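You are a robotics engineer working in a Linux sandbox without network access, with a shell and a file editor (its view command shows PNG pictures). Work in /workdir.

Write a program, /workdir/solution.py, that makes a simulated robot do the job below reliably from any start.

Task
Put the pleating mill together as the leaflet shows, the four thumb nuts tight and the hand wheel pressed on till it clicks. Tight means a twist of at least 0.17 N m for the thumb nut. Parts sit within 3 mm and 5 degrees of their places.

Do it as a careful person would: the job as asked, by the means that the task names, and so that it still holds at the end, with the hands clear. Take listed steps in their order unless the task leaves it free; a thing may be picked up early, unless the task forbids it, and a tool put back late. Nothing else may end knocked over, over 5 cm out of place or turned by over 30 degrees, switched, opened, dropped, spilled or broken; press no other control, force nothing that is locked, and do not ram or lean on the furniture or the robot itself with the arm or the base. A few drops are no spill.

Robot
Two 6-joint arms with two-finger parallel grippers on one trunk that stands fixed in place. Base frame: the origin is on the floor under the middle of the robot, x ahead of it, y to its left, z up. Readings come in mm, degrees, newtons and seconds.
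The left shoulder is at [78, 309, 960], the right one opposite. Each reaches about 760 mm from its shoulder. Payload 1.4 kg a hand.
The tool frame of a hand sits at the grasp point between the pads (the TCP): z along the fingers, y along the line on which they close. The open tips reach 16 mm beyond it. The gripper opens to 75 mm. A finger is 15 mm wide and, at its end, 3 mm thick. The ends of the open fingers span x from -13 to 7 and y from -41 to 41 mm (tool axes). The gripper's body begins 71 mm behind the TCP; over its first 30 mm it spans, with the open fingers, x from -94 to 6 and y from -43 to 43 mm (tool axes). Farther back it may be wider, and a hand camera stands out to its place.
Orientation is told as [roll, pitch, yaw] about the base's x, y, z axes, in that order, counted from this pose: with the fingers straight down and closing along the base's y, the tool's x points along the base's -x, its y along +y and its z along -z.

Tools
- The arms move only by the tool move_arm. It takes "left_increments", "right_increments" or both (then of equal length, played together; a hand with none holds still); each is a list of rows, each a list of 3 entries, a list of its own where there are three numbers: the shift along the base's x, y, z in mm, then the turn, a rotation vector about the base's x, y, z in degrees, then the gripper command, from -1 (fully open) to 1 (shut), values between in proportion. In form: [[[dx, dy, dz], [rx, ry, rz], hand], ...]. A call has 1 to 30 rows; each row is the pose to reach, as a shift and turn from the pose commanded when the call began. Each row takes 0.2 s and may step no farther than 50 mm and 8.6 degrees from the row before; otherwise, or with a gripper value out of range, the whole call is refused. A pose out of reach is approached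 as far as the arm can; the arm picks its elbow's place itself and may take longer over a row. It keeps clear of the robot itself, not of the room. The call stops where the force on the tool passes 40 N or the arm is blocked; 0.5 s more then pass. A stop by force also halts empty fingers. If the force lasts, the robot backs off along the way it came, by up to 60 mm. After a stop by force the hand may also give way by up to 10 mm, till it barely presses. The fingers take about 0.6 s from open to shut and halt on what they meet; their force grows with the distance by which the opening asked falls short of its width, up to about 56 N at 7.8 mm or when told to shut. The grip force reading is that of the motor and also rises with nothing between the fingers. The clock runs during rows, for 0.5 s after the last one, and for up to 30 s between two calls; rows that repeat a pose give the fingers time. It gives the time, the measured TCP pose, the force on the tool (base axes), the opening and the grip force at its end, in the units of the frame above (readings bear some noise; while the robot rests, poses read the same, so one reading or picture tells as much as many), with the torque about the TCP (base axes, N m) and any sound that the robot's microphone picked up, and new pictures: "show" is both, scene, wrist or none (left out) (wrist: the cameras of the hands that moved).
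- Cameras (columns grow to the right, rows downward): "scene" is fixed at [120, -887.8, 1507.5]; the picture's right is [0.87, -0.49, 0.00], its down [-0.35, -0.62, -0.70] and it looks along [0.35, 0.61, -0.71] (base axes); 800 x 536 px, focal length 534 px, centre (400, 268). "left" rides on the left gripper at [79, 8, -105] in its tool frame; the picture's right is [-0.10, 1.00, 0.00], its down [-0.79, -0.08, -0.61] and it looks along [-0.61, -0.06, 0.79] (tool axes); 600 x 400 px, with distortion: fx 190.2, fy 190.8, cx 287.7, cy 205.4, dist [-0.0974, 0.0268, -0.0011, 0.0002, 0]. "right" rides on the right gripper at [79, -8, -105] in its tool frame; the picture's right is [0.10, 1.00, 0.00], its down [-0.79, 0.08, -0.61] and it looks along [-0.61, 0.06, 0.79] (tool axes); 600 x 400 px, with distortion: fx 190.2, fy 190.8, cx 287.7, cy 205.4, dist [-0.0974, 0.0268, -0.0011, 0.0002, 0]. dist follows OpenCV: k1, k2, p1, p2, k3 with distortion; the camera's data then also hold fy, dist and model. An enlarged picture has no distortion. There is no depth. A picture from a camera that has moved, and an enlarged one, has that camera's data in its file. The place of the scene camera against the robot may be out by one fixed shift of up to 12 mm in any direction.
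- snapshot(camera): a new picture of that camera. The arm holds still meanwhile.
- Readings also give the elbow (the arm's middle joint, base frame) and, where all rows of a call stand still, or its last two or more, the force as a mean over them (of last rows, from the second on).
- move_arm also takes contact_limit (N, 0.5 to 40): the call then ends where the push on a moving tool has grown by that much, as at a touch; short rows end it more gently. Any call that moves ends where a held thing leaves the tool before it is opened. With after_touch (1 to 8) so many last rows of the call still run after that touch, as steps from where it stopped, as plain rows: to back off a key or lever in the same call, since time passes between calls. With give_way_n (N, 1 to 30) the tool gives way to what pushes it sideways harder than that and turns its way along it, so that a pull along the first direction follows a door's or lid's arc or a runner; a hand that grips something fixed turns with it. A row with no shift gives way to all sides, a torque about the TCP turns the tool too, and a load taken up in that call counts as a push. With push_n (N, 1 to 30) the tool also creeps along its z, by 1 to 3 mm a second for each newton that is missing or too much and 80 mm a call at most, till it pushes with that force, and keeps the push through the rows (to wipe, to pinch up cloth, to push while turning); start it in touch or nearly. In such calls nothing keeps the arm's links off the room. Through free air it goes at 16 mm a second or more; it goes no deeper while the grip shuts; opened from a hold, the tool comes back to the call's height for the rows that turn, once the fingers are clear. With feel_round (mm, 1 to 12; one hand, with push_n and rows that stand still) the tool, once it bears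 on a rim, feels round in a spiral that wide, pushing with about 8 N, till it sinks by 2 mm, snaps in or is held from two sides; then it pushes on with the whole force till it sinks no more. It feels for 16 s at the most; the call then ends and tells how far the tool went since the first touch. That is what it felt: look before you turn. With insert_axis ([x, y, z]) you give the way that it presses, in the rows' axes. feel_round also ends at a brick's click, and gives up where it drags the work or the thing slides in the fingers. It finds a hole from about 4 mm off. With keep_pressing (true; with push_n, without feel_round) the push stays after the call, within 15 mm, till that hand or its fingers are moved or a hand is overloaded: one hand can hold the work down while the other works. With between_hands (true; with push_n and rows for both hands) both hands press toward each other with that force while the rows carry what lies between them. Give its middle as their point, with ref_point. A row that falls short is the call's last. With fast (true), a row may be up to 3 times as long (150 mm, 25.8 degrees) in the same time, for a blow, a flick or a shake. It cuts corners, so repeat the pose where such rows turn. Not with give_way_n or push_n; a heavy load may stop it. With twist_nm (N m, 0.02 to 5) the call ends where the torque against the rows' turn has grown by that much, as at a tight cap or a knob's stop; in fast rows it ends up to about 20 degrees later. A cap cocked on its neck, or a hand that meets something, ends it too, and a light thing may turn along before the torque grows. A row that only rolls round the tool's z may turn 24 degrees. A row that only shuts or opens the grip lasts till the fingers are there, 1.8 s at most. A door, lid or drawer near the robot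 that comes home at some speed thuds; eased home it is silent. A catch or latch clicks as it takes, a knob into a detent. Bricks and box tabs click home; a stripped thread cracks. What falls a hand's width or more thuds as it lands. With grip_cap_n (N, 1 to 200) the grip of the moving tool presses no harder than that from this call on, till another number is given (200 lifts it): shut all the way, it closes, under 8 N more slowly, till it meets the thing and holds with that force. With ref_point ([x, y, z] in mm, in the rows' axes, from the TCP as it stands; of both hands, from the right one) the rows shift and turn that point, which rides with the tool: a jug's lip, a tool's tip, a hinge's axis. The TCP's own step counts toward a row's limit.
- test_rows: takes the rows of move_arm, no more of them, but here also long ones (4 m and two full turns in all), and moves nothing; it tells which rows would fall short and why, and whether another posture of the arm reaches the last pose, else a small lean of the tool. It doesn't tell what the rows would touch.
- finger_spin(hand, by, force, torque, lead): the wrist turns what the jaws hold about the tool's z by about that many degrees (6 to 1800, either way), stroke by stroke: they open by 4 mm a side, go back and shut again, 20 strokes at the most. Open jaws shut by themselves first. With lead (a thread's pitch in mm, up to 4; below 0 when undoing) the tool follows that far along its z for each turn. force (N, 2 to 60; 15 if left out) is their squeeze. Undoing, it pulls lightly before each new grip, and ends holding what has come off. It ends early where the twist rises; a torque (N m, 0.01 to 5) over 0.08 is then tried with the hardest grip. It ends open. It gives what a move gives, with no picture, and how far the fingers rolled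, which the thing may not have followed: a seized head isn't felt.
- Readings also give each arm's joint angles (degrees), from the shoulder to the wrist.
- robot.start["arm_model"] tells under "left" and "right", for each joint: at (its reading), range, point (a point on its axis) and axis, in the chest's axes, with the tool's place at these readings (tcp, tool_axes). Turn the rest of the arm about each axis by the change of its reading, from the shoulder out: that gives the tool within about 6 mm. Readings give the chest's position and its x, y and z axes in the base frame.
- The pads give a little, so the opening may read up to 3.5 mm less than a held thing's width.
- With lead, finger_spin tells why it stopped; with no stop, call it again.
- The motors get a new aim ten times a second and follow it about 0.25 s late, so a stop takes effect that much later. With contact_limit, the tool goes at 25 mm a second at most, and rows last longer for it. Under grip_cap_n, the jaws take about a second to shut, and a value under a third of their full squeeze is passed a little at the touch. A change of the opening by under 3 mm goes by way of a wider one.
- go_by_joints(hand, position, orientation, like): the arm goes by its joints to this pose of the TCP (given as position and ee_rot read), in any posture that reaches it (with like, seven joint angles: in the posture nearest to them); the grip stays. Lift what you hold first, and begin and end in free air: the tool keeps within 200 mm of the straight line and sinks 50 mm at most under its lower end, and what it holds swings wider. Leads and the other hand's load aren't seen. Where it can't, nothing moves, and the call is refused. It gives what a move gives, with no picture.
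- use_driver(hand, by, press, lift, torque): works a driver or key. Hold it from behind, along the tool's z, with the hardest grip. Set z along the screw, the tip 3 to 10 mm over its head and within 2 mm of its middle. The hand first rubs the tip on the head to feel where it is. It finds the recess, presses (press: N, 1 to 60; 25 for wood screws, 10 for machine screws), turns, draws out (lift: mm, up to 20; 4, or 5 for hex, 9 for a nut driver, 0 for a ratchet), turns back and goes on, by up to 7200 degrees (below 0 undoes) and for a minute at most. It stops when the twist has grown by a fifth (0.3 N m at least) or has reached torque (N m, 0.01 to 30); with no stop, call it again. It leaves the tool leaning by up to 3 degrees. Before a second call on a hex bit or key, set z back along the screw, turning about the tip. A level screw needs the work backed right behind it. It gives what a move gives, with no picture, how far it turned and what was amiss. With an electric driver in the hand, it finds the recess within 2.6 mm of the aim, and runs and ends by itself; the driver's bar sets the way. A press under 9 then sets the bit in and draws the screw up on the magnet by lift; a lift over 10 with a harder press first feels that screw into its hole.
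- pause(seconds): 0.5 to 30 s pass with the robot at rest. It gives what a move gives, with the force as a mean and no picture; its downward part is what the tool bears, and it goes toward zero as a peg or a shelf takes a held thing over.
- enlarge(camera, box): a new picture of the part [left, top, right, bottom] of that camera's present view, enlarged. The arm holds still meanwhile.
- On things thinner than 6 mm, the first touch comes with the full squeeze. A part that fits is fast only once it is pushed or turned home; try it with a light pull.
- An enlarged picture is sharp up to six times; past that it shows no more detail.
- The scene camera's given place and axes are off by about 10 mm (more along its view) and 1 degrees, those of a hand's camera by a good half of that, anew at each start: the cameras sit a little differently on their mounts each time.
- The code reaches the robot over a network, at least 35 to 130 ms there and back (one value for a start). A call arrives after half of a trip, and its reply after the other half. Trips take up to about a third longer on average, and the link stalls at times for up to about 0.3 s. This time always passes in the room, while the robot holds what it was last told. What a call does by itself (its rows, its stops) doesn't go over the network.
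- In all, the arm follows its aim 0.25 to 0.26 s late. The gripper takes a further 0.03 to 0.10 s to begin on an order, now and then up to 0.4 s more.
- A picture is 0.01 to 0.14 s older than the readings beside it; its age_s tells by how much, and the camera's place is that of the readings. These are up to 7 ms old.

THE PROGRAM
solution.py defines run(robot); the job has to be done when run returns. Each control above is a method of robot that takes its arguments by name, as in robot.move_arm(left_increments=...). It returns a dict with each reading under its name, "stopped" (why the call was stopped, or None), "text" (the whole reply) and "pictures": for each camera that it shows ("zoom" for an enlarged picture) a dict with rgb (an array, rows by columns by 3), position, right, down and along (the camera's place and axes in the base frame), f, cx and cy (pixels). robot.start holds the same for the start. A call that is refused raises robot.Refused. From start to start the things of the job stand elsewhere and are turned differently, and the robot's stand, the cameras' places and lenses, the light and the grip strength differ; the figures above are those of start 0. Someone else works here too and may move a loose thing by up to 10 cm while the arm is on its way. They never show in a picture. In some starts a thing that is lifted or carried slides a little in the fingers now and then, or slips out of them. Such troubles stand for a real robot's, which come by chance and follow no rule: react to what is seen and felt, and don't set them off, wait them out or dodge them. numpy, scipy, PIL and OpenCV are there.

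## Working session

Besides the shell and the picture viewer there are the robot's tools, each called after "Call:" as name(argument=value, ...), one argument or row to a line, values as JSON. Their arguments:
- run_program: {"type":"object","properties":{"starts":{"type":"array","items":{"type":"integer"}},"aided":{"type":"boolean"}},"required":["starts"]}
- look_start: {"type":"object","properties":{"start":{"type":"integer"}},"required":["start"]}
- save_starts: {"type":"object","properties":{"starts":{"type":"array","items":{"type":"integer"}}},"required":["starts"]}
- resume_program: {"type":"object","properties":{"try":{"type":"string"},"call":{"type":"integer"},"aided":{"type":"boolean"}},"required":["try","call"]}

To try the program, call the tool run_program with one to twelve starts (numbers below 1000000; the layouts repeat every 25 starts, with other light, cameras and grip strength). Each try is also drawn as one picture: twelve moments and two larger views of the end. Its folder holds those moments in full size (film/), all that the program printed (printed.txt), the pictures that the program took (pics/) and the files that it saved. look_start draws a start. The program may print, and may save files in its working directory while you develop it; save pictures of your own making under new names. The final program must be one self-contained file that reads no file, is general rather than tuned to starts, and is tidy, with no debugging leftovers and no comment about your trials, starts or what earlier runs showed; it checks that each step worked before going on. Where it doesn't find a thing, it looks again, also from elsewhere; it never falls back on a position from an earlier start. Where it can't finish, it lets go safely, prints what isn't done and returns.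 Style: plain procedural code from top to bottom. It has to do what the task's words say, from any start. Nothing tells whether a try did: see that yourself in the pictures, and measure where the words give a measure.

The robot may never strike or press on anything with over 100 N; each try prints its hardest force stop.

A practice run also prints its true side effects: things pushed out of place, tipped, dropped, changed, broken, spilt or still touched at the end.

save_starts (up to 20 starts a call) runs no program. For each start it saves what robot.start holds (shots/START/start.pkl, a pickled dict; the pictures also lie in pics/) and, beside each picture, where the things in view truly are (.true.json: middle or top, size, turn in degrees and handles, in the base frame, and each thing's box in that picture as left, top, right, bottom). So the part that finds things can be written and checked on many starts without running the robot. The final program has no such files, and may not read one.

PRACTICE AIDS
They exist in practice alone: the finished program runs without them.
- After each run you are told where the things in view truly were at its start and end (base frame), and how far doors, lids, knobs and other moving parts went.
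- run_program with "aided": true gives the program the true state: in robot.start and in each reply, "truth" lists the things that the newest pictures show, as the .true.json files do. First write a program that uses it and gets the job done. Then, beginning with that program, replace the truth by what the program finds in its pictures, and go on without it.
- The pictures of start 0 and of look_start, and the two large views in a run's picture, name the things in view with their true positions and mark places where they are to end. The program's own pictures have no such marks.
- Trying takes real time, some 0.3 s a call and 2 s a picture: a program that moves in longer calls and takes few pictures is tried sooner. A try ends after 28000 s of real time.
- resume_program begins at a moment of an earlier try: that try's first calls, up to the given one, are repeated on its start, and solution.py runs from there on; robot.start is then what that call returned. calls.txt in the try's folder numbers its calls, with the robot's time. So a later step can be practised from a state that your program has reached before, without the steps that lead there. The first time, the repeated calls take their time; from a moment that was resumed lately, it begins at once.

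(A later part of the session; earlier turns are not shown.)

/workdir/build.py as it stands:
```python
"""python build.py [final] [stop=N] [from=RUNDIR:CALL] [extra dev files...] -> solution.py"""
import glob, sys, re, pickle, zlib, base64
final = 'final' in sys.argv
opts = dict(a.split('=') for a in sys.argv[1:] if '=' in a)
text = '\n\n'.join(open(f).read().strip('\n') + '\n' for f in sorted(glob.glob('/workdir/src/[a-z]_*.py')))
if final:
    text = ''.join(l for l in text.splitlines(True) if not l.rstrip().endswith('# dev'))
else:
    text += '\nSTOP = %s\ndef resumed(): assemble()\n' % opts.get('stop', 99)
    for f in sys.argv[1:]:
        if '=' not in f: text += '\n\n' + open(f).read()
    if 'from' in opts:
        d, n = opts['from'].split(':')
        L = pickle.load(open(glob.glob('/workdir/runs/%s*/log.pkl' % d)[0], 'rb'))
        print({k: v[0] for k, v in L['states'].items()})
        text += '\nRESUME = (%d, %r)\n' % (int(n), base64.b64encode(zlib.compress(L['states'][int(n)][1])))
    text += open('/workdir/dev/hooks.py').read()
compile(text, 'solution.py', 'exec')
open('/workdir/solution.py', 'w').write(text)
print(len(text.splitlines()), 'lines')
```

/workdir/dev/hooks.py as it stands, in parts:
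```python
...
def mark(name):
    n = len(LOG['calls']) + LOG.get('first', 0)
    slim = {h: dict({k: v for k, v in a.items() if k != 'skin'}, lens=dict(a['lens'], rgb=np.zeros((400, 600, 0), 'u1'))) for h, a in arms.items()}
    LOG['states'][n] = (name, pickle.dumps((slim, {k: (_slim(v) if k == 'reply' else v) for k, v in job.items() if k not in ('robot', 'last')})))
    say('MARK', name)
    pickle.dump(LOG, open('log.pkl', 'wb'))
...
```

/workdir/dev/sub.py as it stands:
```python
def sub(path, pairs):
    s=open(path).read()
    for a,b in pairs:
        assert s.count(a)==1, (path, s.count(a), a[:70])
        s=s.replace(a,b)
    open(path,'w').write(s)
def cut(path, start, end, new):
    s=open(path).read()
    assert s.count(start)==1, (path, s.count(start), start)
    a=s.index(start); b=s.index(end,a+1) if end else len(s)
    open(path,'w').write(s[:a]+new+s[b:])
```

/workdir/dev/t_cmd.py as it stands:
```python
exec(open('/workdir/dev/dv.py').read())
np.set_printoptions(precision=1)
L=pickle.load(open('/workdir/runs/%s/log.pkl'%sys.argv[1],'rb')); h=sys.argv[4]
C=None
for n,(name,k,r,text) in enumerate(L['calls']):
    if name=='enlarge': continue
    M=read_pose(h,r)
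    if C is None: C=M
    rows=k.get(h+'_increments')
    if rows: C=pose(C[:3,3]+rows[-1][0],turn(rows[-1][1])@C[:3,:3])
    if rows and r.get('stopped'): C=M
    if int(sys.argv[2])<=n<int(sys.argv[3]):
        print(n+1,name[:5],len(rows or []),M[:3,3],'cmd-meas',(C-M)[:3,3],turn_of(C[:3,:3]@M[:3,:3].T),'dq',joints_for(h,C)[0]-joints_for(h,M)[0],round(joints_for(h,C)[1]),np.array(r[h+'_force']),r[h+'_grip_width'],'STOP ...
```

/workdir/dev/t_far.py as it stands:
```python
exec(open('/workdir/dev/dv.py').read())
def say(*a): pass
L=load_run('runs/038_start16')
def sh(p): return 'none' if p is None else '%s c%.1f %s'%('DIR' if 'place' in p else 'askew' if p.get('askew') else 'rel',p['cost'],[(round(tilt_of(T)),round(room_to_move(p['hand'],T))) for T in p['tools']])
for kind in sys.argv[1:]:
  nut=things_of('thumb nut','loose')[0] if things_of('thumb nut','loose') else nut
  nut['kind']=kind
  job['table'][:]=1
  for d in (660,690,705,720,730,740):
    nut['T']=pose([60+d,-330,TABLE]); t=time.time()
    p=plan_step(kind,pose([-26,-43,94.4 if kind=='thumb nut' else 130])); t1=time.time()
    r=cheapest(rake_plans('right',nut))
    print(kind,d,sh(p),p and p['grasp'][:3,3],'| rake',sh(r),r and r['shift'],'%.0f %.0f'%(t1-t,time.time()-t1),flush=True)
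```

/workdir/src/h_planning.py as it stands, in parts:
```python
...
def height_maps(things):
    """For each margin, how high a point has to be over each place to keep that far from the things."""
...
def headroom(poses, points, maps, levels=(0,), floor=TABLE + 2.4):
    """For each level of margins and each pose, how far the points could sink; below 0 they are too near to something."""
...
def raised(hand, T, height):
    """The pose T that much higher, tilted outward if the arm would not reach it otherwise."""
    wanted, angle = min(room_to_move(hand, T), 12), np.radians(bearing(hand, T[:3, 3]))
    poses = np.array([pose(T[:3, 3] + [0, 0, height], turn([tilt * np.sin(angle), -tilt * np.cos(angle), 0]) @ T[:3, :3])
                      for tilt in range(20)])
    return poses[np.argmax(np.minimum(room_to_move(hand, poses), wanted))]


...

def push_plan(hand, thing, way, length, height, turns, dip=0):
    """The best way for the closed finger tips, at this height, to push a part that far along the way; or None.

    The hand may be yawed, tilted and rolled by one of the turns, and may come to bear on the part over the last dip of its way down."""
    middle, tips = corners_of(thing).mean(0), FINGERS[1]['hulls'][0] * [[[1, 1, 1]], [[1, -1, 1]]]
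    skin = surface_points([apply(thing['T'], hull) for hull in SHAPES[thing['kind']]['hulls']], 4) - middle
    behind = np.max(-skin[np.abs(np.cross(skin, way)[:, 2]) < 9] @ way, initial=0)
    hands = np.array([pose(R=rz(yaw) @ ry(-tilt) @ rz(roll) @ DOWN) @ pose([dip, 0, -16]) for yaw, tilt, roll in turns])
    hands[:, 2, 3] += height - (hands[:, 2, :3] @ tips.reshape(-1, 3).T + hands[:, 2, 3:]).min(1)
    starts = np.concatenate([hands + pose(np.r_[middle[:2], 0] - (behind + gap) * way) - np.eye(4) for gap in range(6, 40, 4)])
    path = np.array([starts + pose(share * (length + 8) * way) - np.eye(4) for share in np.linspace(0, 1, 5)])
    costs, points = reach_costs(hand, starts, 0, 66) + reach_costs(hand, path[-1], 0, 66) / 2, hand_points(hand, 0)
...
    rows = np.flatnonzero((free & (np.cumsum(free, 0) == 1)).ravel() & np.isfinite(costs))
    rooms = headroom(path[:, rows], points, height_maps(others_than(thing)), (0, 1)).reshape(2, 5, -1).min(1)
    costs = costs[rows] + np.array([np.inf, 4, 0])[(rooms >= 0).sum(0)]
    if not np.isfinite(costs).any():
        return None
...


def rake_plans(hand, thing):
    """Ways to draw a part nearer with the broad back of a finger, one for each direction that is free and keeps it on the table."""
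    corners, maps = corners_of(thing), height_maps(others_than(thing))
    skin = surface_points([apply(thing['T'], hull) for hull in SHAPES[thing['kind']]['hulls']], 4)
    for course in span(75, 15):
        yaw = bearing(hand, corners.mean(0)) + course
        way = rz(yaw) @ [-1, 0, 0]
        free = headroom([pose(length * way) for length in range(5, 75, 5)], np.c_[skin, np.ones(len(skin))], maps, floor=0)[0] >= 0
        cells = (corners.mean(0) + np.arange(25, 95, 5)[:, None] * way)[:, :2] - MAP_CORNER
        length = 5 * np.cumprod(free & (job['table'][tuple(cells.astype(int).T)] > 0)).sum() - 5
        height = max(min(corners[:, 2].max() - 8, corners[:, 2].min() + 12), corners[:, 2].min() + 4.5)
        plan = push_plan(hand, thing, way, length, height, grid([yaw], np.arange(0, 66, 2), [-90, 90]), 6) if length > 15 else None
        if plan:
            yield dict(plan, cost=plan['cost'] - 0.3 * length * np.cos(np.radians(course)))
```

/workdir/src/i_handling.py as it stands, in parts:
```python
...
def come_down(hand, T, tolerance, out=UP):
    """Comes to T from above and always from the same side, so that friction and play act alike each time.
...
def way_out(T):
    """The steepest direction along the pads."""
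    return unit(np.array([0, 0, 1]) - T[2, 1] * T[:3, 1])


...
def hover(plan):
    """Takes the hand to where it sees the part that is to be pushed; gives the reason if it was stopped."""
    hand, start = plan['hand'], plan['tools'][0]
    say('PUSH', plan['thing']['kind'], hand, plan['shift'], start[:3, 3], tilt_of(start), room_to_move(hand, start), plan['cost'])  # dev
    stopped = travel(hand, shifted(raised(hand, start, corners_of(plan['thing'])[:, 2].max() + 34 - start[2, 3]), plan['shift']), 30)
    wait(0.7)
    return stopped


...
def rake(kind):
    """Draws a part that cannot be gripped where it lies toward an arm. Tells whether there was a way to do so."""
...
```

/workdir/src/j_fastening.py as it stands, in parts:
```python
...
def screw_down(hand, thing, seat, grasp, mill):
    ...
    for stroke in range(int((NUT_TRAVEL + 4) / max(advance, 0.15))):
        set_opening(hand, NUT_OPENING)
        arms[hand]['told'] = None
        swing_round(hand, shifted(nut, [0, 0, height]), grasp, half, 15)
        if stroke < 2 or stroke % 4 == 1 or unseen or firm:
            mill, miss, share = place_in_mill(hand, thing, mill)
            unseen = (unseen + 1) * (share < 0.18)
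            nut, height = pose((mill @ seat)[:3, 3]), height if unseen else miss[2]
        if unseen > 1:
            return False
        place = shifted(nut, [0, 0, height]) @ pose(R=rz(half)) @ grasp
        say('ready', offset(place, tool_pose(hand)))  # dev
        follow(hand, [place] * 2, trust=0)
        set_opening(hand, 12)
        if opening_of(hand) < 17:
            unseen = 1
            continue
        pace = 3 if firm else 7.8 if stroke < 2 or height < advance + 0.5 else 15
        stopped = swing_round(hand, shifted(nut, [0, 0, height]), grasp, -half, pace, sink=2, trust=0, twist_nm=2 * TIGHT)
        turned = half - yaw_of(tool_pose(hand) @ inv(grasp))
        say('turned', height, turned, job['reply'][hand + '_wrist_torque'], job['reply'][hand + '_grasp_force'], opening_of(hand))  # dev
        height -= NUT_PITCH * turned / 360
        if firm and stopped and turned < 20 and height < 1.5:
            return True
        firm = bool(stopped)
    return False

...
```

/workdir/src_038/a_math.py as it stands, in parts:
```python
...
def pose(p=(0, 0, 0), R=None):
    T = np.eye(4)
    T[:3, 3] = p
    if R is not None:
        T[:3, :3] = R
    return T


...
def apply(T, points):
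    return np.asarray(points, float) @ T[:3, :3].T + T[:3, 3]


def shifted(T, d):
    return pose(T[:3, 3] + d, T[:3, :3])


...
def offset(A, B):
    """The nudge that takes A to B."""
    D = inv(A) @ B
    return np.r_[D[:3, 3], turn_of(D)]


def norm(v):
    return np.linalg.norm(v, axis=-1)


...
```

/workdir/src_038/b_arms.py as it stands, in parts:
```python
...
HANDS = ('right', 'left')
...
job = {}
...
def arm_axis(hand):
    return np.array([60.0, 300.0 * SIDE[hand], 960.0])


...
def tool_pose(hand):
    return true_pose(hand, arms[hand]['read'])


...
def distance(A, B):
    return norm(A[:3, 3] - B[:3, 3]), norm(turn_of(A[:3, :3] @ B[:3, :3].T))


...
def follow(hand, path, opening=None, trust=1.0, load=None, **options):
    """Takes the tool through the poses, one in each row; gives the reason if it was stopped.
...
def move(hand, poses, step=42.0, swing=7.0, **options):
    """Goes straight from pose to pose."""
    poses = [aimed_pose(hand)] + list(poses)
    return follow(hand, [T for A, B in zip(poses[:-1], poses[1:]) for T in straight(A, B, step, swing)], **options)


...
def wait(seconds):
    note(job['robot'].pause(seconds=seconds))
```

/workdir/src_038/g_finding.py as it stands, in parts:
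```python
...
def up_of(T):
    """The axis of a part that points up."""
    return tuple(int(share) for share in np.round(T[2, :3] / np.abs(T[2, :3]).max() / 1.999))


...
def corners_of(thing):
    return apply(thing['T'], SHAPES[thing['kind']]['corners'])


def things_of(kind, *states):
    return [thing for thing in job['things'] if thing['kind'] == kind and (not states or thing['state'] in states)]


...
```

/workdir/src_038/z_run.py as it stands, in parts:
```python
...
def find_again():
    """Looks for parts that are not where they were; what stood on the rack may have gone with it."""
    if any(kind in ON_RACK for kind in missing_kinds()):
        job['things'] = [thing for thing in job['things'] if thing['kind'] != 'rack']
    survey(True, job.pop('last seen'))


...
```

```bash
cd /workdir; cat > /tmp/e.py <<'E'
exec(open('dev/sub.py').read())
sub('src/h_planning.py',[
("height, turns, dip=0):","height, turns, press=0):"),
("The hand may be yawed, tilted and rolled by one of the turns, and may come to bear on the part over the last dip of its way down.","The hand is yawed, tilted and rolled by one of the turns. If it cannot reach behind the part, it may press on it so deep and drag it."),
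("pose([dip, 0, -16])","pose([3 * bool(press), 0, -16])"),
("for gap in range(6, 40, 4)])","for gap in range(6 - press, 40, 4)])"),
("""    free = headroom(starts, points[points[:, 3] == 0], height_maps([thing]), (1,), 0)[0].reshape(-1, len(hands)) >= -dip
    rows = np.flatnonzero((free & (np.cumsum(free, 0) == 1)).ravel() & np.isfinite(costs))
""","""    dips = np.maximum(-headroom(starts, points[points[:, 3] == 0], height_maps([thing]), (1,), 0)[0], 0)
    rows = np.flatnonzero((np.cumsum(dips.reshape(-1, len(hands)) == 0, 0) < 2).ravel() & (dips <= press) & np.isfinite(costs))
"""),
("costs = costs[rows] + np.array([np.inf, 4, 0])","costs = costs[rows] + 0.3 * dips[rows] + np.array([np.inf, 4, 0])"),
("""    return {'cost': costs.min(), 'hand': hand, 'thing': thing, 'tools': path[[0, -1], rows[costs.argmin()]], 'shift': length * way, 'dip': dip}
""","""    row = rows[costs.argmin()]
    return {'cost': costs.min(), 'hand': hand, 'thing': thing, 'tools': path[[0, -1], row], 'shift': length * way, 'dip': dips[row]}
"""),
("[-90, 90]), 6)","[-90, 90]), 12)"),
])
sub('src/i_handling.py',[("plan['cost'])  # dev\n    stopped = travel","plan['cost'], plan['dip'])  # dev\n    stopped = travel")])
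sub('dev/t_far.py',[("r and r['shift'],","r and (r['shift'],r['dip'],norm(apply(r['tools'][0],[0,0,16])[:2]-[60,-300])-d),")])
sub('src/j_fastening.py',[("""        say('ready', offset(place, tool_pose(hand)))  # dev
        follow(hand, [place] * 2, trust=0)
""","""        say('ready', offset(place, tool_pose(hand)))  # dev
        if distance(place, tool_pose(hand))[0] > 7.5:
            move(hand, [raised(hand, tool_pose(hand), 25)], 9)
            wait(0.7)
            come_down(hand, shifted(place, 14 * way_out(place)), 2)
            move(hand, [place], 6)
        follow(hand, [place] * 2, trust=0)
"""),("if unseen > 1:","if unseen > 2:")])
E
python /tmp/e.py; python dev/t_far.py 'thumb nut' spring
cat > dev/x_rake.py <<'E'
# harness: rakes the farthest nut and spring, then picks the far nut
def assemble():
    far = lambda t: -min(norm(t['T'][:2, 3] - arm_axis(h)[:2]) for h in HANDS)
    for kind, mode in RAKES:
        if 'last seen' in job: find_again()
        thing = min(things_of(kind, 'loose'), key=far)
        mark('rake ' + kind)
        global _mode; _mode = mode
        hid = [t for t in things_of(kind, 'loose') if t is not thing]
        for t in hid: t['state'] = 'fixed'
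        before = thing['T'][:3, 3].copy()
        ok = rake(kind)
        for t in hid: t['state'] = 'loose'
        if 'last seen' in job: find_again()
        new = [t for t in things_of(kind, 'loose') if all(t is not o for o in hid)]
        r = (kind, mode, ok, round(-far({'T': pose(before)})), [((t['T'][:3, 3] - before).round(), up_of(t['T'])) for t in new])
        say('RESULT', *r); print(*r)
    job['done'] = 20
_push_plan = push_plan
def push_plan(hand, thing, way, length, height, turns, press=0):
    if _mode == 'steep': turns = turns[turns[:, 1] > 55]
    plan = _push_plan(hand, thing, way, length, height, turns, press)
    if plan and _mode == 'top':
        tip = apply(plan['tools'][0], [0, 0, 16])
        d = (corners_of(thing).mean(0) - tip) @ way - 5
        plan['tools'] = np.array([shifted(T, d * way) for T in plan['tools']]); plan['dip'] = 11
    return plan
RAKES = [('thumb nut', 'plain'), ('thumb nut', 'top'), ('spring', 'plain'), ('spring', 'top'), ('pressure bar', 'plain')]
E
python build.py dev/x_rake.py
```

```text
thumb nut 660 DIR c18.4 [(44, 14), (44, 31)] [-8.11  0.   19.01] | rake rel c-13.4 [(44, 20), (44, 26)] (array([-61.96,  19.66,   0.  ]), np.float64(0.0), np.float64(33.99523865197136)) 2 2
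thumb nut 690 rel c24.2 [(52, 12), (52, 37)] [ 9.61  0.   17.35] | rake rel c-9.8 [(44, 18), (44, 24)] (array([-62.  ,  19.53,   0.  ]), np.float64(11.0), np.float64(6.89865495627771)) 1 2
thumb nut 705 none None | rake rel c-8.0 [(50, 18), (50, 26)] (array([-62.01,  19.48,   0.  ]), np.float64(11.0), np.float64(6.885604674606384)) 1 2
thumb nut 720 none None | rake rel c-5.5 [(54, 12), (54, 28)] (array([-62.03,  19.42,   0.  ]), np.float64(11.0), np.float64(6.8730884446424625)) 1 2
thumb nut 730 none None | rake rel c-3.1 [(58, 10), (58, 30)] (array([-62.04,  19.39,   0.  ]), np.float64(11.0), np.float64(6.865025026418834)) 1 2
thumb nut 740 none None | rake rel c-0.1 [(60, 3), (60, 31)] (array([-62.05,  19.35,   0.  ]), np.float64(11.0), np.float64(6.857175764838416)) 0 2
spring 660 DIR c12.7 [(44, 15), (44, 60)] [ 8.11  0.   19.51] | rake rel c-13.8 [(42, 19), (42, 25)] (array([-61.96,  19.66,   0.  ]), np.float64(0.0), np.float64(29.97869502599758)) 1 2
spring 690 rel c18.2 [(52, 12), (52, 41)] [ 9.61  0.   17.85] | rake rel c-10.2 [(46, 21), (46, 49)] (array([-64.94,   2.82,   0.  ]), np.float64(11.0), np.float64(1.987368558776211)) 1 2
spring 705 askew c27.3 [(53, 0), (52, 40)] [ 9.61  0.   22.85] | rake rel c-8.6 [(48, 18), (48, 25)] (array([-62.01,  19.48,   0.  ]), np.float64(11.0), np.float64(2.882151166155154)) 1 2
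spring 720 none None | rake rel c-6.3 [(52, 13), (52, 27)] (array([-62.03,  19.42,   0.  ]), np.float64(11.0), np.float64(2.8670775363384564)) 1 2
spring 730 none None | rake rel c-4.3 [(56, 11), (56, 29)] (array([-62.04,  19.39,   0.  ]), np.float64(11.0), np.float64(2.8604259828272234)) 1 2
spring 740 none None | rake rel c-1.8 [(60, 8), (60, 30)] (array([-62.05,  19.35,   0.  ]), np.float64(11.0), np.float64(2.435282714113214)) 1 2
2461 lines
```

Call:
run_program(
  starts=[16,41,25,14],
  aided=true,
)

```text
start 16: the program ran to its end; ended at 304 s after 146 calls; force stops 0; side effects: none; picture: runs/040_start16/film.png
truly, at the start (base frame, mm): steel roller middle [560.0, -223.0, 743.0], turned 18.0 degrees; brass roller middle [614.0, -203.0, 745.0], turned 13.0 degrees; slotted cheek middle [698.0, 349.0, 749.0], turned -60.0 degrees; pressure bar middle [642.0, 144.0, 726.0], turned -50.0 degrees; side guide middle [440.0, 329.0, 728.0], turned 10.0 degrees; slotted cheek middle [367.0, 254.0, 749.0], turned 73.0 degrees; pressure bar middle [386.0, -102.0, 726.0], turned 38.0 degrees; side guide middle [440.0, 435.0, 728.0], turned -82.0 degrees; feed block middle [538.0, 160.0, 738.0], turned -113.0 degrees; catch tray middle [547.0, -377.0, 731.0], turned 152.0 degrees; top plate middle [366.0, -219.0, 732.0], turned -75.0 degrees; die spring middle [342.0, 16.0, 730.0], turned 35.0 degrees; die spring middle [672.0, 203.0, 730.0], turned -76.0 degrees; die spring middle [478.0, 227.0, 730.0], turned 126.0 degrees; die spring middle [373.0, 201.0, 730.0], turned 36.0 degrees; hand wheel middle [497.0, -230.0, 747.0], turned 125.0 degrees
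truly, at the end (base frame, mm): steel roller middle [560.0, -223.0, 743.0], turned 18.0 degrees; brass roller middle [614.0, -203.0, 745.0], turned 13.0 degrees; slotted cheek middle [698.0, 349.0, 749.0], turned -60.0 degrees; pressure bar middle [620.0, 160.0, 726.0], turned -42.0 degrees; side guide middle [440.0, 329.0, 728.0], turned 10.0 degrees; slotted cheek middle [367.0, 254.0, 749.0], turned 73.0 degrees; pressure bar middle [386.0, -102.0, 726.0], turned 38.0 degrees; side guide middle [440.0, 435.0, 728.0], turned -82.0 degrees; feed block middle [538.0, 160.0, 738.0], turned -113.0 degrees; catch tray middle [547.0, -377.0, 731.0], turned 152.0 degrees; top plate middle [366.0, -219.0, 732.0], turned -75.0 degrees; die spring middle [342.0, 16.0, 730.0], turned 35.0 degrees; die spring middle [605.0, 223.0, 727.0], turned -103.0 degrees; die spring middle [478.0, 227.0, 730.0], turned 126.0 degrees; die spring middle [373.0, 201.0, 730.0], turned 36.0 degrees; hand wheel middle [497.0, -230.0, 747.0], turned 125.0 degrees
thumb nut plain True 698 [(array([ 2., -1., -0.]), (0, 0, 1))]
thumb nut top True 700 [(array([3., 1., 0.]), (0, 0, 1))]
spring plain True 616 [(array([-46.,  25.,   0.]), (0, 0, 1))]
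spring top True 567 [(array([-7.,  5.,  7.]), (1, 0, 0))]
pressure bar plain True 601 [(array([-19.,  25.,  -0.]), (0, 0, 1))]
The mill is put together: the nuts are tight and the wheel has clicked on.
wall 302 cpu 75 views 55

start 41: the program ran to its end; ended at 300 s after 147 calls; force stops 0; side effects: none; picture: runs/040_start41/film.png
truly, at the start (base frame, mm): steel roller middle [560.0, -223.0, 743.0], turned 18.0 degrees; brass roller middle [614.0, -203.0, 745.0], turned 13.0 degrees; slotted cheek middle [698.0, 349.0, 749.0], turned -60.0 degrees; pressure bar middle [642.0, 144.0, 726.0], turned -50.0 degrees; side guide middle [440.0, 329.0, 728.0], turned 10.0 degrees; slotted cheek middle [367.0, 254.0, 749.0], turned 73.0 degrees; pressure bar middle [386.0, -102.0, 726.0], turned 38.0 degrees; side guide middle [441.0, 435.0, 728.0], turned -82.0 degrees; feed block middle [538.0, 159.0, 738.0], turned -113.0 degrees; catch tray middle [547.0, -378.0, 731.0], turned 152.0 degrees; top plate middle [366.0, -219.0, 732.0], turned -75.0 degrees; die spring middle [342.0, 16.0, 730.0], turned 35.0 degrees; die spring middle [672.0, 202.0, 730.0], turned -76.0 degrees; die spring middle [478.0, 227.0, 730.0], turned 126.0 degrees; die spring middle [373.0, 201.0, 730.0], turned 36.0 degrees; hand wheel middle [497.0, -230.0, 747.0], turned 125.0 degrees
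truly, at the end (base frame, mm): steel roller middle [560.0, -223.0, 743.0], turned 18.0 degrees; brass roller middle [614.0, -203.0, 745.0], turned 13.0 degrees; slotted cheek middle [698.0, 349.0, 749.0], turned -60.0 degrees; pressure bar middle [624.0, 148.0, 726.0], turned -41.0 degrees; side guide middle [440.0, 329.0, 728.0], turned 10.0 degrees; slotted cheek middle [367.0, 254.0, 749.0], turned 73.0 degrees; pressure bar middle [386.0, -102.0, 726.0], turned 38.0 degrees; side guide middle [441.0, 435.0, 728.0], turned -82.0 degrees; feed block middle [538.0, 159.0, 738.0], turned -113.0 degrees; catch tray middle [547.0, -378.0, 731.0], turned 152.0 degrees; top plate middle [366.0, -219.0, 732.0], turned -75.0 degrees; die spring middle [342.0, 16.0, 730.0], turned 35.0 degrees; die spring middle [602.0, 218.0, 727.0], turned -99.0 degrees; die spring middle [478.0, 227.0, 730.0], turned 126.0 degrees; die spring middle [373.0, 201.0, 730.0], turned 36.0 degrees; hand wheel middle [497.0, -230.0, 747.0], turned 125.0 degrees
thumb nut plain True 697 [(array([ 4., -1., -0.]), (0, 0, 1))]
thumb nut top True 700 [(array([ 3.,  0., -0.]), (0, 0, 1))]
spring plain True 615 [(array([-52.,  23.,   0.]), (0, 0, 1))]
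spring top True 560 [(array([-4.,  2.,  7.]), (1, 0, 0))]
pressure bar plain True 600 [(array([-14.,  11.,  -1.]), (0, 0, 1))]
The mill is put together: the nuts are tight and the wheel has clicked on.
wall 301 cpu 73 views 56

start 25: the program ran to its end; ended at 235 s after 128 calls; force stops 0; side effects: none; picture: runs/040_start25/film.png
truly, at the start (base frame, mm): steel roller middle [501.0, -353.0, 743.0], turned -16.0 degrees; brass roller middle [557.0, -366.0, 745.0], turned -21.0 degrees; slotted cheek middle [637.0, -11.0, 749.0], turned -7.0 degrees; pressure bar middle [405.0, 146.0, 726.0], turned -106.0 degrees; side guide middle [538.0, 26.0, 728.0], turned 81.0 degrees; slotted cheek middle [667.0, -287.0, 749.0], turned -125.0 degrees; pressure bar middle [534.0, 195.0, 726.0], turned 101.0 degrees; side guide middle [496.0, -46.0, 728.0], turned 127.0 degrees; feed block middle [630.0, 142.0, 738.0], turned 72.0 degrees; catch tray middle [523.0, -493.0, 731.0], turned 77.0 degrees; top plate middle [452.0, -626.0, 732.0], turned -73.0 degrees; die spring middle [386.0, 17.0, 730.0], turned -152.0 degrees; die spring middle [403.0, 99.0, 730.0], turned -146.0 degrees; die spring middle [427.0, -217.0, 730.0], turned 162.0 degrees; die spring middle [453.0, 198.0, 730.0], turned 54.0 degrees; hand wheel middle [445.0, -323.0, 747.0], turned 91.0 degrees
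truly, at the end (base frame, mm): steel roller middle [501.0, -353.0, 743.0], turned -16.0 degrees; brass roller middle [557.0, -366.0, 745.0], turned -21.0 degrees; slotted cheek middle [637.0, -11.0, 749.0], turned -7.0 degrees; pressure bar middle [405.0, 146.0, 726.0], turned -106.0 degrees; side guide middle [538.0, 26.0, 728.0], turned 81.0 degrees; slotted cheek middle [667.0, -287.0, 749.0], turned -125.0 degrees; pressure bar middle [483.0, 173.0, 726.0], turned 110.0 degrees; side guide middle [496.0, -46.0, 728.0], turned 127.0 degrees; feed block middle [630.0, 142.0, 738.0], turned 72.0 degrees; catch tray middle [523.0, -493.0, 731.0], turned 77.0 degrees; top plate middle [452.0, -626.0, 732.0], turned -73.0 degrees; die spring middle [370.0, -43.0, 730.0], turned -150.0 degrees; die spring middle [403.0, 99.0, 730.0], turned -146.0 degrees; die spring middle [427.0, -217.0, 730.0], turned 162.0 degrees; die spring middle [436.0, 195.0, 727.0], turned 99.0 degrees; hand wheel middle [445.0, -323.0, 747.0], turned 91.0 degrees
thumb nut plain True 672 [(array([-54.,  22.,  -0.]), (0, 0, 1))]
thumb nut top False 642 [(array([0., 0., 0.]), (0, 0, 1))]
spring plain True 434 [(array([-17., -58.,  -0.]), (0, 0, 1))]
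spring top True 410 [(array([-13.,  -2.,   7.]), (1, 0, 0))]
pressure bar plain True 489 [(array([-57., -22.,   0.]), (0, 0, 1))]
The mill is put together: the nuts are tight and the wheel has clicked on.
wall 246 cpu 52 views 53

start 14: the program ran to its end; ended at 229 s after 115 calls; force stops 0; side effects: none; picture: runs/040_start14/film.png
truly, at the start (base frame, mm): steel roller middle [550.0, -167.0, 743.0], turned 5.0 degrees; brass roller middle [607.0, -160.0, 745.0], turned 0.0 degrees; slotted cheek middle [499.0, 117.0, 749.0], turned 140.0 degrees; pressure bar middle [372.0, -113.0, 726.0], turned 178.0 degrees; side guide middle [485.0, 225.0, 728.0], turned 93.0 degrees; slotted cheek middle [341.0, 140.0, 749.0], turned 76.0 degrees; pressure bar middle [498.0, 296.0, 726.0], turned 23.0 degrees; side guide middle [614.0, 110.0, 728.0], turned 84.0 degrees; feed block middle [630.0, 354.0, 738.0], turned 51.0 degrees; catch tray middle [507.0, -311.0, 731.0], turned -44.0 degrees; top plate middle [381.0, -229.0, 732.0], turned 7.0 degrees; die spring middle [644.0, 5.0, 730.0], turned 158.0 degrees; die spring middle [569.0, 204.0, 730.0], turned 86.0 degrees; die spring middle [419.0, 132.0, 730.0], turned -102.0 degrees; die spring middle [372.0, 288.0, 730.0], turned -97.0 degrees; hand wheel middle [487.0, -159.0, 747.0], turned 111.0 degrees
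truly, at the end (base frame, mm): steel roller middle [550.0, -167.0, 743.0], turned 5.0 degrees; brass roller middle [607.0, -160.0, 745.0], turned 0.0 degrees; slotted cheek middle [499.0, 117.0, 749.0], turned 140.0 degrees; pressure bar middle [372.0, -113.0, 726.0], turned 178.0 degrees; side guide middle [485.0, 225.0, 728.0], turned 93.0 degrees; slotted cheek middle [341.0, 140.0, 749.0], turned 76.0 degrees; pressure bar middle [450.0, 294.0, 726.0], turned 15.0 degrees; side guide middle [614.0, 110.0, 728.0], turned 84.0 degrees; feed block middle [630.0, 354.0, 738.0], turned 51.0 degrees; catch tray middle [507.0, -311.0, 731.0], turned -44.0 degrees; top plate middle [381.0, -229.0, 732.0], turned 7.0 degrees; die spring middle [644.0, 5.0, 730.0], turned 158.0 degrees; die spring middle [569.0, 204.0, 730.0], turned 86.0 degrees; die spring middle [419.0, 132.0, 730.0], turned -102.0 degrees; die spring middle [372.0, 288.0, 730.0], turned -97.0 degrees; hand wheel middle [487.0, -159.0, 747.0], turned 111.0 degrees
thumb nut plain True 626 [(array([-39., -35.,  -0.]), (0, 0, 1))]
thumb nut top True 623 [(array([54., 78., -0.]), (0, 0, 1))]
spring plain False 653 [(array([0., 0., 0.]), (0, 0, 1))]
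spring top False 653 [(array([0., 0., 0.]), (0, 0, 1))]
pressure bar plain True 439 [(array([-49.,  -0.,   0.]), (0, 0, 1))]
The mill is put together: the nuts are tight and the wheel has clicked on.
wall 256 cpu 68 views 51
```

```bash
cd /workdir; for s in 16 41 14; do echo == $s; awk '/MARK rake thumb/{p=1} /MARK rake spring/{p=0} p' runs/040_start$s/say.txt | grep -v candidate | cut -c1-170; done; python dev/t_cmd.py 040_start16 70 92 right | cut -c1-150
```

```text
== 16
 127 c79 v40 MARK rake thumb nut
 127 c79 v40 PUSH thumb nut right [-60.73 -23.17   0.  ] [ 746.14 -228.24  739.46] 54.00 8.09 -4.42 11.00
 144 c83 v41 recheck thumb nut [-2.82  0.74 -1.55 -0.   -0.01  0.  ] 0.37 [0.37 1.   1.  ]
 148 c85 v41   down [-0.05  1.3   1.05] 1.30
 155 c86 v41 pushed [-1.3  -0.81 -5.06]
 158 c88 v41 forget thumb nut [ 690.54 -250.86  718.56]
 164 c92 v43 confirm thumb nut [ 755.98 -229.69  720.01] (0, 0, 1) -0.00 0.52 [0.34 1.   1.  ]
 164 c92 v43 RESULT thumb nut plain True 698 [(array([ 2., -1., -0.]), (0, 0, 1))]
 164 c92 v43 MARK rake thumb nut
 164 c92 v43 PUSH thumb nut right [-60.78 -23.05   0.  ] [ 747.19 -229.81  738.94] 56.00 10.59 -4.14 11
 177 c95 v44 recheck thumb nut [-0.64 -0.67 -1.87 -0.01 -0.   -0.  ] 0.36 [0.36 1.   1.  ]
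 182 c97 v44   down [3.03 0.28 0.38] 3.05
 184 c98 v44   down [-0.11  0.81  1.48] 0.82
 190 c99 v44 pushed [-1.35 -1.15 -6.15]
 194 c101 v44 forget thumb nut [ 694.57 -253.41  718.14]
 200 c105 v46 confirm thumb nut [ 758.62 -228.22  720.08] (0, 0, 1) 0.00 0.50 [0.34 1.   1.  ]
 200 c105 v46 RESULT thumb nut top True 700 [(array([3., 1., 0.]), (0, 0, 1))]
== 41
 123 c80 v41 MARK rake thumb nut
 123 c80 v41 PUSH thumb nut right [-60.74 -23.14   0.  ] [ 744.99 -228.74  739.51] 54.00 9.26 -4.74 11.00
 140 c84 v42 recheck thumb nut [-2.9   1.32 -2.13 -0.01  0.02  0.  ] 0.52 [0.52 1.   1.  ]
 144 c86 v42   down [ 2.17 -1.07  1.75] 2.42
 150 c87 v42 pushed [-2.88 -0.54 -5.37]
 154 c89 v42 forget thumb nut [ 689.29 -250.75  718.02]
 160 c93 v44 confirm thumb nut [ 756.52 -229.81  720.  ] (0, 0, 1) -0.00 0.54 [0.37 1.   1.  ]
 160 c93 v44 RESULT thumb nut plain True 697 [(array([ 4., -1., -0.]), (0, 0, 1))]
 160 c93 v44 MARK rake thumb nut
 160 c93 v44 PUSH thumb nut right [-60.78 -23.03   0.  ] [ 747.73 -229.93  738.94] 56.00 10.09 -4.01 11
 173 c96 v45 recheck thumb nut [-1.76 -1.03 -1.4  -0.02  0.01  0.  ] 0.28 [0.28 1.   1.  ]
 177 c98 v45   down [ 2.03 -0.31 -1.19] 2.05
 184 c99 v45 pushed [-0.97  0.64 -3.08]
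 187 c101 v45 forget thumb nut [ 693.98 -253.88  718.6 ]
 193 c105 v47 confirm thumb nut [ 759.15 -229.8   719.99] (0, 0, 1) 0.00 0.52 [0.36 1.   1.  ]
 193 c105 v47 RESULT thumb nut top True 700 [(array([ 3.,  0., -0.]), (0, 0, 1))]
== 14
 125 c79 v42 MARK rake thumb nut
 125 c79 v42 PUSH thumb nut right [-49.85 -41.71   0.  ] [ 691.59 -175.88  740.56] 48.00 12.79 -8.87 0.83
 144 c83 v43 recheck thumb nut [-3.28  1.23  0.58  0.   -0.01  0.  ] 0.54 [0.54 1.   1.  ]
 148 c85 v43   down [ 0.52 -0.58  0.4 ] 0.78
 154 c86 v43 pushed [3.61 1.64 4.56]
 157 c88 v43 forget thumb nut [ 623.65 -232.66  720.65]
 163 c92 v45 confirm thumb nut [ 638.24 -227.56  719.95] (0, 0, 1) -0.00 0.36 [0.3  1.   0.99]
 163 c92 v45 RESULT thumb nut plain True 626 [(array([-39., -35.,  -0.]), (0, 0, 1))]
 163 c92 v45 MARK rake thumb nut
 163 c92 v45 PUSH thumb nut left [-15.49  12.65   0.  ] [623.72  43.56 743.33] 28.00 6.53 2.87 11
 178 c96 v46 recheck thumb nut [-9.13  3.74 -0.1  -0.   -0.   -0.  ] 0.00 [0.   0.92 0.  ]
 178 c96 v46 forget thumb nut [627.56  44.29 720.08]
 183 c100 v48 confirm thumb nut [681.22 122.56 719.95] (0, 0, 1) 0.00 0.43 [0.33 1.   0.99]
 183 c100 v48 RESULT thumb nut top True 623 [(array([54., 78., -0.]), (0, 0, 1))]
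76 move_ 0 [ 328.7 -407.7  965.4] cmd-meas [ 1.3 -0.1 -0.2] [ 0.2 -0.4 -0.2] dq [-0.1  0.   0.  -0.3 -0.3  0.2] 145 [ 1.7 -0.5  1. ] 74.3 
77 pause 0 [ 328.7 -407.7  965.4] cmd-meas [ 1.3 -0.1 -0.2] [ 0.2 -0.4 -0.2] dq [-0.1  0.   0.  -0.3 -0.3  0.2] 145 [ 1.4 -1.2  0.2] 74.3 
80 move_ 0 [ 328.6 -407.8  965.4] cmd-meas [ 1.4 -0.  -0.2] [ 0.2 -0.4 -0.2] dq [-0.1  0.   0.  -0.3 -0.3  0.2] 145 [ 0.7 -0.5  0.6] 74.3 
81 move_ 20 [ 683.4 -245.8  785.1] cmd-meas [-1.5  0.8 -3.2] [0.2 0.1 0. ] dq [ 0.   0.3  0.4 -0.6 -0.1  0.2] 88 [-0.7  0.   1.5] 29.9 
82 pause 0 [ 683.4 -245.8  785.2] cmd-meas [-1.5  0.8 -3.3] [0.2 0.1 0. ] dq [ 0.   0.3  0.4 -0.6 -0.1  0.2] 88 [-0.4  0.3  1.2] 29.9 
84 move_ 6 [ 737.7 -222.9  775.9] cmd-meas [-2.2  1.5 -4.6] [ 0.1  0.5 -0.2] dq [ 0.2  0.1  0.7 -0.3  0.3  0.3] 34 [-12.4   1.4   3.8] 0.1 
85 move_ 8 [ 737.7 -220.4  765.4] cmd-meas [-1.4 -1.9 -4.6] [ 0.   0.1 -0. ] dq [-0.2  0.3  0.4 -0.6 -0.2 -0.1] 33 [-3.7  0.   1.9] 0.1 
86 move_ 30 [ 669.2 -250.   746.6] cmd-meas [ 0.5 -1.   4.8] [-0.2 -0.6  0.1] dq [-0.1 -0.6  0.5 -0.4 -0.2 -0.3] 96 [ 2.3  1.2 -1.2] 0.1 
87 move_ 4 [ 679.1 -245.7  749.7] cmd-meas [-1.5  0.4 -3.2] [0.  0.4 0.1] dq [ 0.   0.3  0.   0.1 -0.  -0. ] 86 [-6.9 -0.2  2.9] 0.1 
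88 move_ 6 [ 678.9 -245.8  790.8] cmd-meas [-1.   0.5  4.9] [-0.  -0.2 -0. ] dq [ 0.1 -0.9  0.7 -0.1  0.1  0. ] 93 [-1.5 -0.9 -1.2] 0.1 
89 move_ 21 [ 581.5 -246.4  923.7] cmd-meas [0.4 0.4 4.3] [-0.  -0.2  0.1] dq [ 0.  -0.1 -0.7  0.6  0.  -0.1] 43 [-8.2 -0.4 -2.3] 74.5 
90 pause 0 [ 581.6 -246.5  924. ] cmd-meas [0.3 0.5 4. ] [-0.  -0.2  0.1] dq [ 0.1 -0.2 -0.6  0.5  0.  -0.1] 43 [ 0.3 -1.1 -1.2] 74.5 
```

```bash
cd /workdir; cat > /tmp/e.py <<'E'
exec(open('dev/sub.py').read())
sub('src/h_planning.py',[
("If it cannot reach behind the part, it may press on it so deep and drag it.","Where it barely reaches behind the part, it may press on its far edge so deep."),
("for gap in range(6 - press, 40, 4)])","for gap in range(10 if press else 6, 40, 4)])"),
])
sub('dev/x_rake.py',[("RAKES = [('thumb nut', 'plain'), ('thumb nut', 'top'), ('spring', 'plain'), ('spring', 'top'), ('pressure bar', 'plain')]","RAKES = [('thumb nut', 'steep'), ('thumb nut', 'plain'), ('spring', 'steep')]"),("turns[:, 1] > 55","turns[:, 1] > 57")])
E
python /tmp/e.py; python dev/t_far.py 'thumb nut'; python build.py dev/x_rake.py
```

```text
thumb nut 660 DIR c18.4 [(44, 14), (44, 31)] [-8.11  0.   19.01] | rake rel c-13.4 [(44, 20), (44, 26)] (array([-61.96,  19.66,   0.  ]), np.float64(0.0), np.float64(33.99523865197136)) 2 2
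thumb nut 690 rel c24.2 [(52, 12), (52, 37)] [ 9.61  0.   17.35] | rake rel c-9.1 [(50, 14), (50, 27)] (array([-62.  ,  19.53,   0.  ]), np.float64(5.10357666015625), np.float64(26.225485069333217)) 1 2
thumb nut 705 none None | rake rel c-6.3 [(54, 12), (54, 28)] (array([-62.01,  19.48,   0.  ]), np.float64(7.87664794921875), np.float64(22.344021861790452)) 1 2
thumb nut 720 none None | rake rel c-2.3 [(58, 4), (58, 30)] (array([-62.03,  19.42,   0.  ]), np.float64(8.3970947265625), np.float64(22.331434682811164)) 1 2
thumb nut 730 none None | rake rel c1.6 [(64, 2), (64, 33)] (array([-62.04,  19.39,   0.  ]), np.float64(9.2008056640625), np.float64(22.323325486603835)) 1 2
thumb nut 740 none None | rake none None 0 2
2461 lines
```

Call:
run_program(
  starts=[16,41,66,25],
  aided=true,
)

```text
start 16: the program ran to its end; ended at 263 s after 139 calls; force stops 0; side effects: none; picture: runs/041_start16/film.png
truly, at the start (base frame, mm): steel roller middle [560.0, -223.0, 743.0], turned 18.0 degrees; brass roller middle [614.0, -203.0, 745.0], turned 13.0 degrees; slotted cheek middle [698.0, 349.0, 749.0], turned -60.0 degrees; pressure bar middle [642.0, 144.0, 726.0], turned -50.0 degrees; side guide middle [440.0, 329.0, 728.0], turned 10.0 degrees; slotted cheek middle [367.0, 254.0, 749.0], turned 73.0 degrees; pressure bar middle [386.0, -102.0, 726.0], turned 38.0 degrees; side guide middle [440.0, 435.0, 728.0], turned -82.0 degrees; feed block middle [538.0, 160.0, 738.0], turned -113.0 degrees; catch tray middle [547.0, -377.0, 731.0], turned 152.0 degrees; top plate middle [366.0, -219.0, 732.0], turned -75.0 degrees; die spring middle [342.0, 16.0, 730.0], turned 35.0 degrees; die spring middle [672.0, 203.0, 730.0], turned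 -76.0 degrees; die spring middle [478.0, 227.0, 730.0], turned 126.0 degrees; die spring middle [373.0, 201.0, 730.0], turned 36.0 degrees; hand wheel middle [497.0, -230.0, 747.0], turned 125.0 degrees
truly, at the end (base frame, mm): steel roller middle [560.0, -223.0, 743.0], turned 18.0 degrees; brass roller middle [614.0, -203.0, 745.0], turned 13.0 degrees; slotted cheek middle [698.0, 349.0, 749.0], turned -60.0 degrees; pressure bar middle [642.0, 144.0, 726.0], turned -50.0 degrees; side guide middle [440.0, 329.0, 728.0], turned 10.0 degrees; slotted cheek middle [367.0, 254.0, 749.0], turned 73.0 degrees; pressure bar middle [386.0, -102.0, 726.0], turned 38.0 degrees; side guide middle [440.0, 435.0, 728.0], turned -82.0 degrees; feed block middle [538.0, 160.0, 738.0], turned -113.0 degrees; catch tray middle [547.0, -377.0, 731.0], turned 152.0 degrees; top plate middle [366.0, -219.0, 732.0], turned -75.0 degrees; die spring middle [342.0, 16.0, 730.0], turned 35.0 degrees; die spring middle [632.0, 209.0, 730.0], turned -75.0 degrees; die spring middle [478.0, 227.0, 730.0], turned 126.0 degrees; die spring middle [373.0, 201.0, 730.0], turned 36.0 degrees; hand wheel middle [497.0, -230.0, 747.0], turned 125.0 degrees
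thumb nut steep True 697 [(array([-10.,  -6.,  -0.]), (0, 0, 1))]
thumb nut plain True 687 [(array([-16.,  -4.,   0.]), (0, 0, 1))]
spring steep True 615 [(array([-36.,  16.,  -0.]), (0, 0, 1))]
The mill is put together: the nuts are tight and the wheel has clicked on.
wall 280 cpu 71 views 62

start 41: the program ran to its end; ended at 251 s after 141 calls; force stops 0; side effects: none; picture: runs/041_start41/film.png
truly, at the start (base frame, mm): steel roller middle [560.0, -223.0, 743.0], turned 18.0 degrees; brass roller middle [614.0, -203.0, 745.0], turned 13.0 degrees; slotted cheek middle [698.0, 349.0, 749.0], turned -60.0 degrees; pressure bar middle [642.0, 144.0, 726.0], turned -50.0 degrees; side guide middle [440.0, 329.0, 728.0], turned 10.0 degrees; slotted cheek middle [367.0, 254.0, 749.0], turned 73.0 degrees; pressure bar middle [386.0, -102.0, 726.0], turned 38.0 degrees; side guide middle [441.0, 435.0, 728.0], turned -82.0 degrees; feed block middle [538.0, 159.0, 738.0], turned -113.0 degrees; catch tray middle [547.0, -378.0, 731.0], turned 152.0 degrees; top plate middle [366.0, -219.0, 732.0], turned -75.0 degrees; die spring middle [342.0, 16.0, 730.0], turned 35.0 degrees; die spring middle [672.0, 202.0, 730.0], turned -76.0 degrees; die spring middle [478.0, 227.0, 730.0], turned 126.0 degrees; die spring middle [373.0, 201.0, 730.0], turned 36.0 degrees; hand wheel middle [497.0, -230.0, 747.0], turned 125.0 degrees
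truly, at the end (base frame, mm): steel roller middle [560.0, -223.0, 743.0], turned 18.0 degrees; brass roller middle [614.0, -203.0, 745.0], turned 13.0 degrees; slotted cheek middle [698.0, 349.0, 749.0], turned -60.0 degrees; pressure bar middle [642.0, 144.0, 726.0], turned -50.0 degrees; side guide middle [440.0, 329.0, 728.0], turned 10.0 degrees; slotted cheek middle [367.0, 254.0, 749.0], turned 73.0 degrees; pressure bar middle [386.0, -102.0, 726.0], turned 38.0 degrees; side guide middle [441.0, 435.0, 728.0], turned -82.0 degrees; feed block middle [538.0, 159.0, 738.0], turned -113.0 degrees; catch tray middle [547.0, -378.0, 731.0], turned 152.0 degrees; top plate middle [366.0, -219.0, 732.0], turned -75.0 degrees; die spring middle [342.0, 16.0, 730.0], turned 35.0 degrees; die spring middle [636.0, 212.0, 730.0], turned -75.0 degrees; die spring middle [478.0, 227.0, 730.0], turned 126.0 degrees; die spring middle [373.0, 201.0, 730.0], turned 36.0 degrees; hand wheel middle [497.0, -230.0, 747.0], turned 125.0 degrees
thumb nut steep True 697 [(array([-13.,  -6.,  -0.]), (0, 0, 1))]
thumb nut plain True 683 [(array([-22.,  -7.,   0.]), (0, 0, 1))]
spring steep True 615 [(array([-33.,  19.,   0.]), (0, 0, 1))]
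The mill is put together: the nuts are tight and the wheel has clicked on.
wall 276 cpu 70 views 66

start 66: the program ran to its end; ended at 294 s after 164 calls; force stops 0; side effects: none; picture: runs/041_start66/film.png
truly, at the start (base frame, mm): steel roller middle [560.0, -223.0, 743.0], turned 18.0 degrees; brass roller middle [614.0, -203.0, 745.0], turned 13.0 degrees; slotted cheek middle [698.0, 349.0, 749.0], turned -60.0 degrees; pressure bar middle [642.0, 144.0, 726.0], turned -50.0 degrees; side guide middle [440.0, 329.0, 728.0], turned 10.0 degrees; slotted cheek middle [367.0, 254.0, 749.0], turned 73.0 degrees; pressure bar middle [386.0, -102.0, 726.0], turned 38.0 degrees; side guide middle [441.0, 435.0, 728.0], turned -82.0 degrees; feed block middle [538.0, 159.0, 738.0], turned -113.0 degrees; catch tray middle [547.0, -378.0, 731.0], turned 152.0 degrees; top plate middle [366.0, -219.0, 732.0], turned -75.0 degrees; die spring middle [342.0, 16.0, 730.0], turned 35.0 degrees; die spring middle [672.0, 202.0, 730.0], turned -76.0 degrees; die spring middle [478.0, 227.0, 730.0], turned 126.0 degrees; die spring middle [373.0, 201.0, 730.0], turned 36.0 degrees; hand wheel middle [497.0, -230.0, 747.0], turned 125.0 degrees
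truly, at the end (base frame, mm): steel roller middle [560.0, -223.0, 743.0], turned 18.0 degrees; brass roller middle [614.0, -203.0, 745.0], turned 13.0 degrees; slotted cheek middle [698.0, 349.0, 749.0], turned -60.0 degrees; pressure bar middle [642.0, 144.0, 726.0], turned -50.0 degrees; side guide middle [440.0, 329.0, 728.0], turned 10.0 degrees; slotted cheek middle [367.0, 254.0, 749.0], turned 73.0 degrees; pressure bar middle [386.0, -102.0, 726.0], turned 38.0 degrees; side guide middle [441.0, 435.0, 728.0], turned -82.0 degrees; feed block middle [538.0, 159.0, 738.0], turned -113.0 degrees; catch tray middle [547.0, -378.0, 731.0], turned 152.0 degrees; top plate middle [366.0, -219.0, 732.0], turned -75.0 degrees; die spring middle [342.0, 16.0, 730.0], turned 35.0 degrees; die spring middle [633.0, 213.0, 730.0], turned -73.0 degrees; die spring middle [478.0, 227.0, 730.0], turned 126.0 degrees; die spring middle [373.0, 201.0, 730.0], turned 36.0 degrees; hand wheel middle [497.0, -230.0, 747.0], turned 125.0 degrees
thumb nut steep True 697 [(array([-9., -7., 11.]), (1, 0, 0))]
thumb nut plain True 687 [(array([-52.,  12.,  -0.]), (1, 0, 0))]
spring steep True 615 [(array([-36.,  20.,   0.]), (0, 0, 1))]
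The mill is put together: the nuts are tight and the wheel has clicked on.
wall 329 cpu 85 views 77

start 25: the program ran to its end; ended at 161 s after 97 calls; force stops 0; side effects: none; picture: runs/041_start25/film.png
truly, at the start (base frame, mm): steel roller middle [501.0, -353.0, 743.0], turned -16.0 degrees; brass roller middle [557.0, -366.0, 745.0], turned -21.0 degrees; slotted cheek middle [637.0, -11.0, 749.0], turned -7.0 degrees; pressure bar middle [405.0, 146.0, 726.0], turned -106.0 degrees; side guide middle [538.0, 26.0, 728.0], turned 81.0 degrees; slotted cheek middle [667.0, -287.0, 749.0], turned -125.0 degrees; pressure bar middle [534.0, 195.0, 726.0], turned 101.0 degrees; side guide middle [496.0, -46.0, 728.0], turned 127.0 degrees; feed block middle [630.0, 142.0, 738.0], turned 72.0 degrees; catch tray middle [523.0, -493.0, 731.0], turned 77.0 degrees; top plate middle [452.0, -626.0, 732.0], turned -73.0 degrees; die spring middle [386.0, 17.0, 730.0], turned -152.0 degrees; die spring middle [403.0, 99.0, 730.0], turned -146.0 degrees; die spring middle [427.0, -217.0, 730.0], turned 162.0 degrees; die spring middle [453.0, 198.0, 730.0], turned 54.0 degrees; hand wheel middle [445.0, -323.0, 747.0], turned 91.0 degrees
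truly, at the end (base frame, mm): steel roller middle [501.0, -353.0, 743.0], turned -16.0 degrees; brass roller middle [557.0, -366.0, 745.0], turned -21.0 degrees; slotted cheek middle [637.0, -11.0, 749.0], turned -7.0 degrees; pressure bar middle [405.0, 146.0, 726.0], turned -106.0 degrees; side guide middle [538.0, 26.0, 728.0], turned 81.0 degrees; slotted cheek middle [667.0, -287.0, 749.0], turned -125.0 degrees; pressure bar middle [534.0, 195.0, 726.0], turned 101.0 degrees; side guide middle [496.0, -46.0, 728.0], turned 127.0 degrees; feed block middle [630.0, 142.0, 738.0], turned 72.0 degrees; catch tray middle [523.0, -493.0, 731.0], turned 77.0 degrees; top plate middle [452.0, -626.0, 732.0], turned -73.0 degrees; die spring middle [374.0, -17.0, 730.0], turned -151.0 degrees; die spring middle [403.0, 99.0, 730.0], turned -146.0 degrees; die spring middle [427.0, -217.0, 730.0], turned 162.0 degrees; die spring middle [453.0, 198.0, 730.0], turned 54.0 degrees; hand wheel middle [445.0, -323.0, 747.0], turned 91.0 degrees
thumb nut steep True 673 [(array([-67.,  -5.,   0.]), (0, 0, 1))]
thumb nut plain False 642 [(array([0., 0., 0.]), (0, 0, 1))]
spring steep True 434 [(array([-12., -32.,   0.]), (0, 0, 1))]
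The mill is put together: the nuts are tight and the wheel has clicked on.
wall 185 cpu 41 views 48
```

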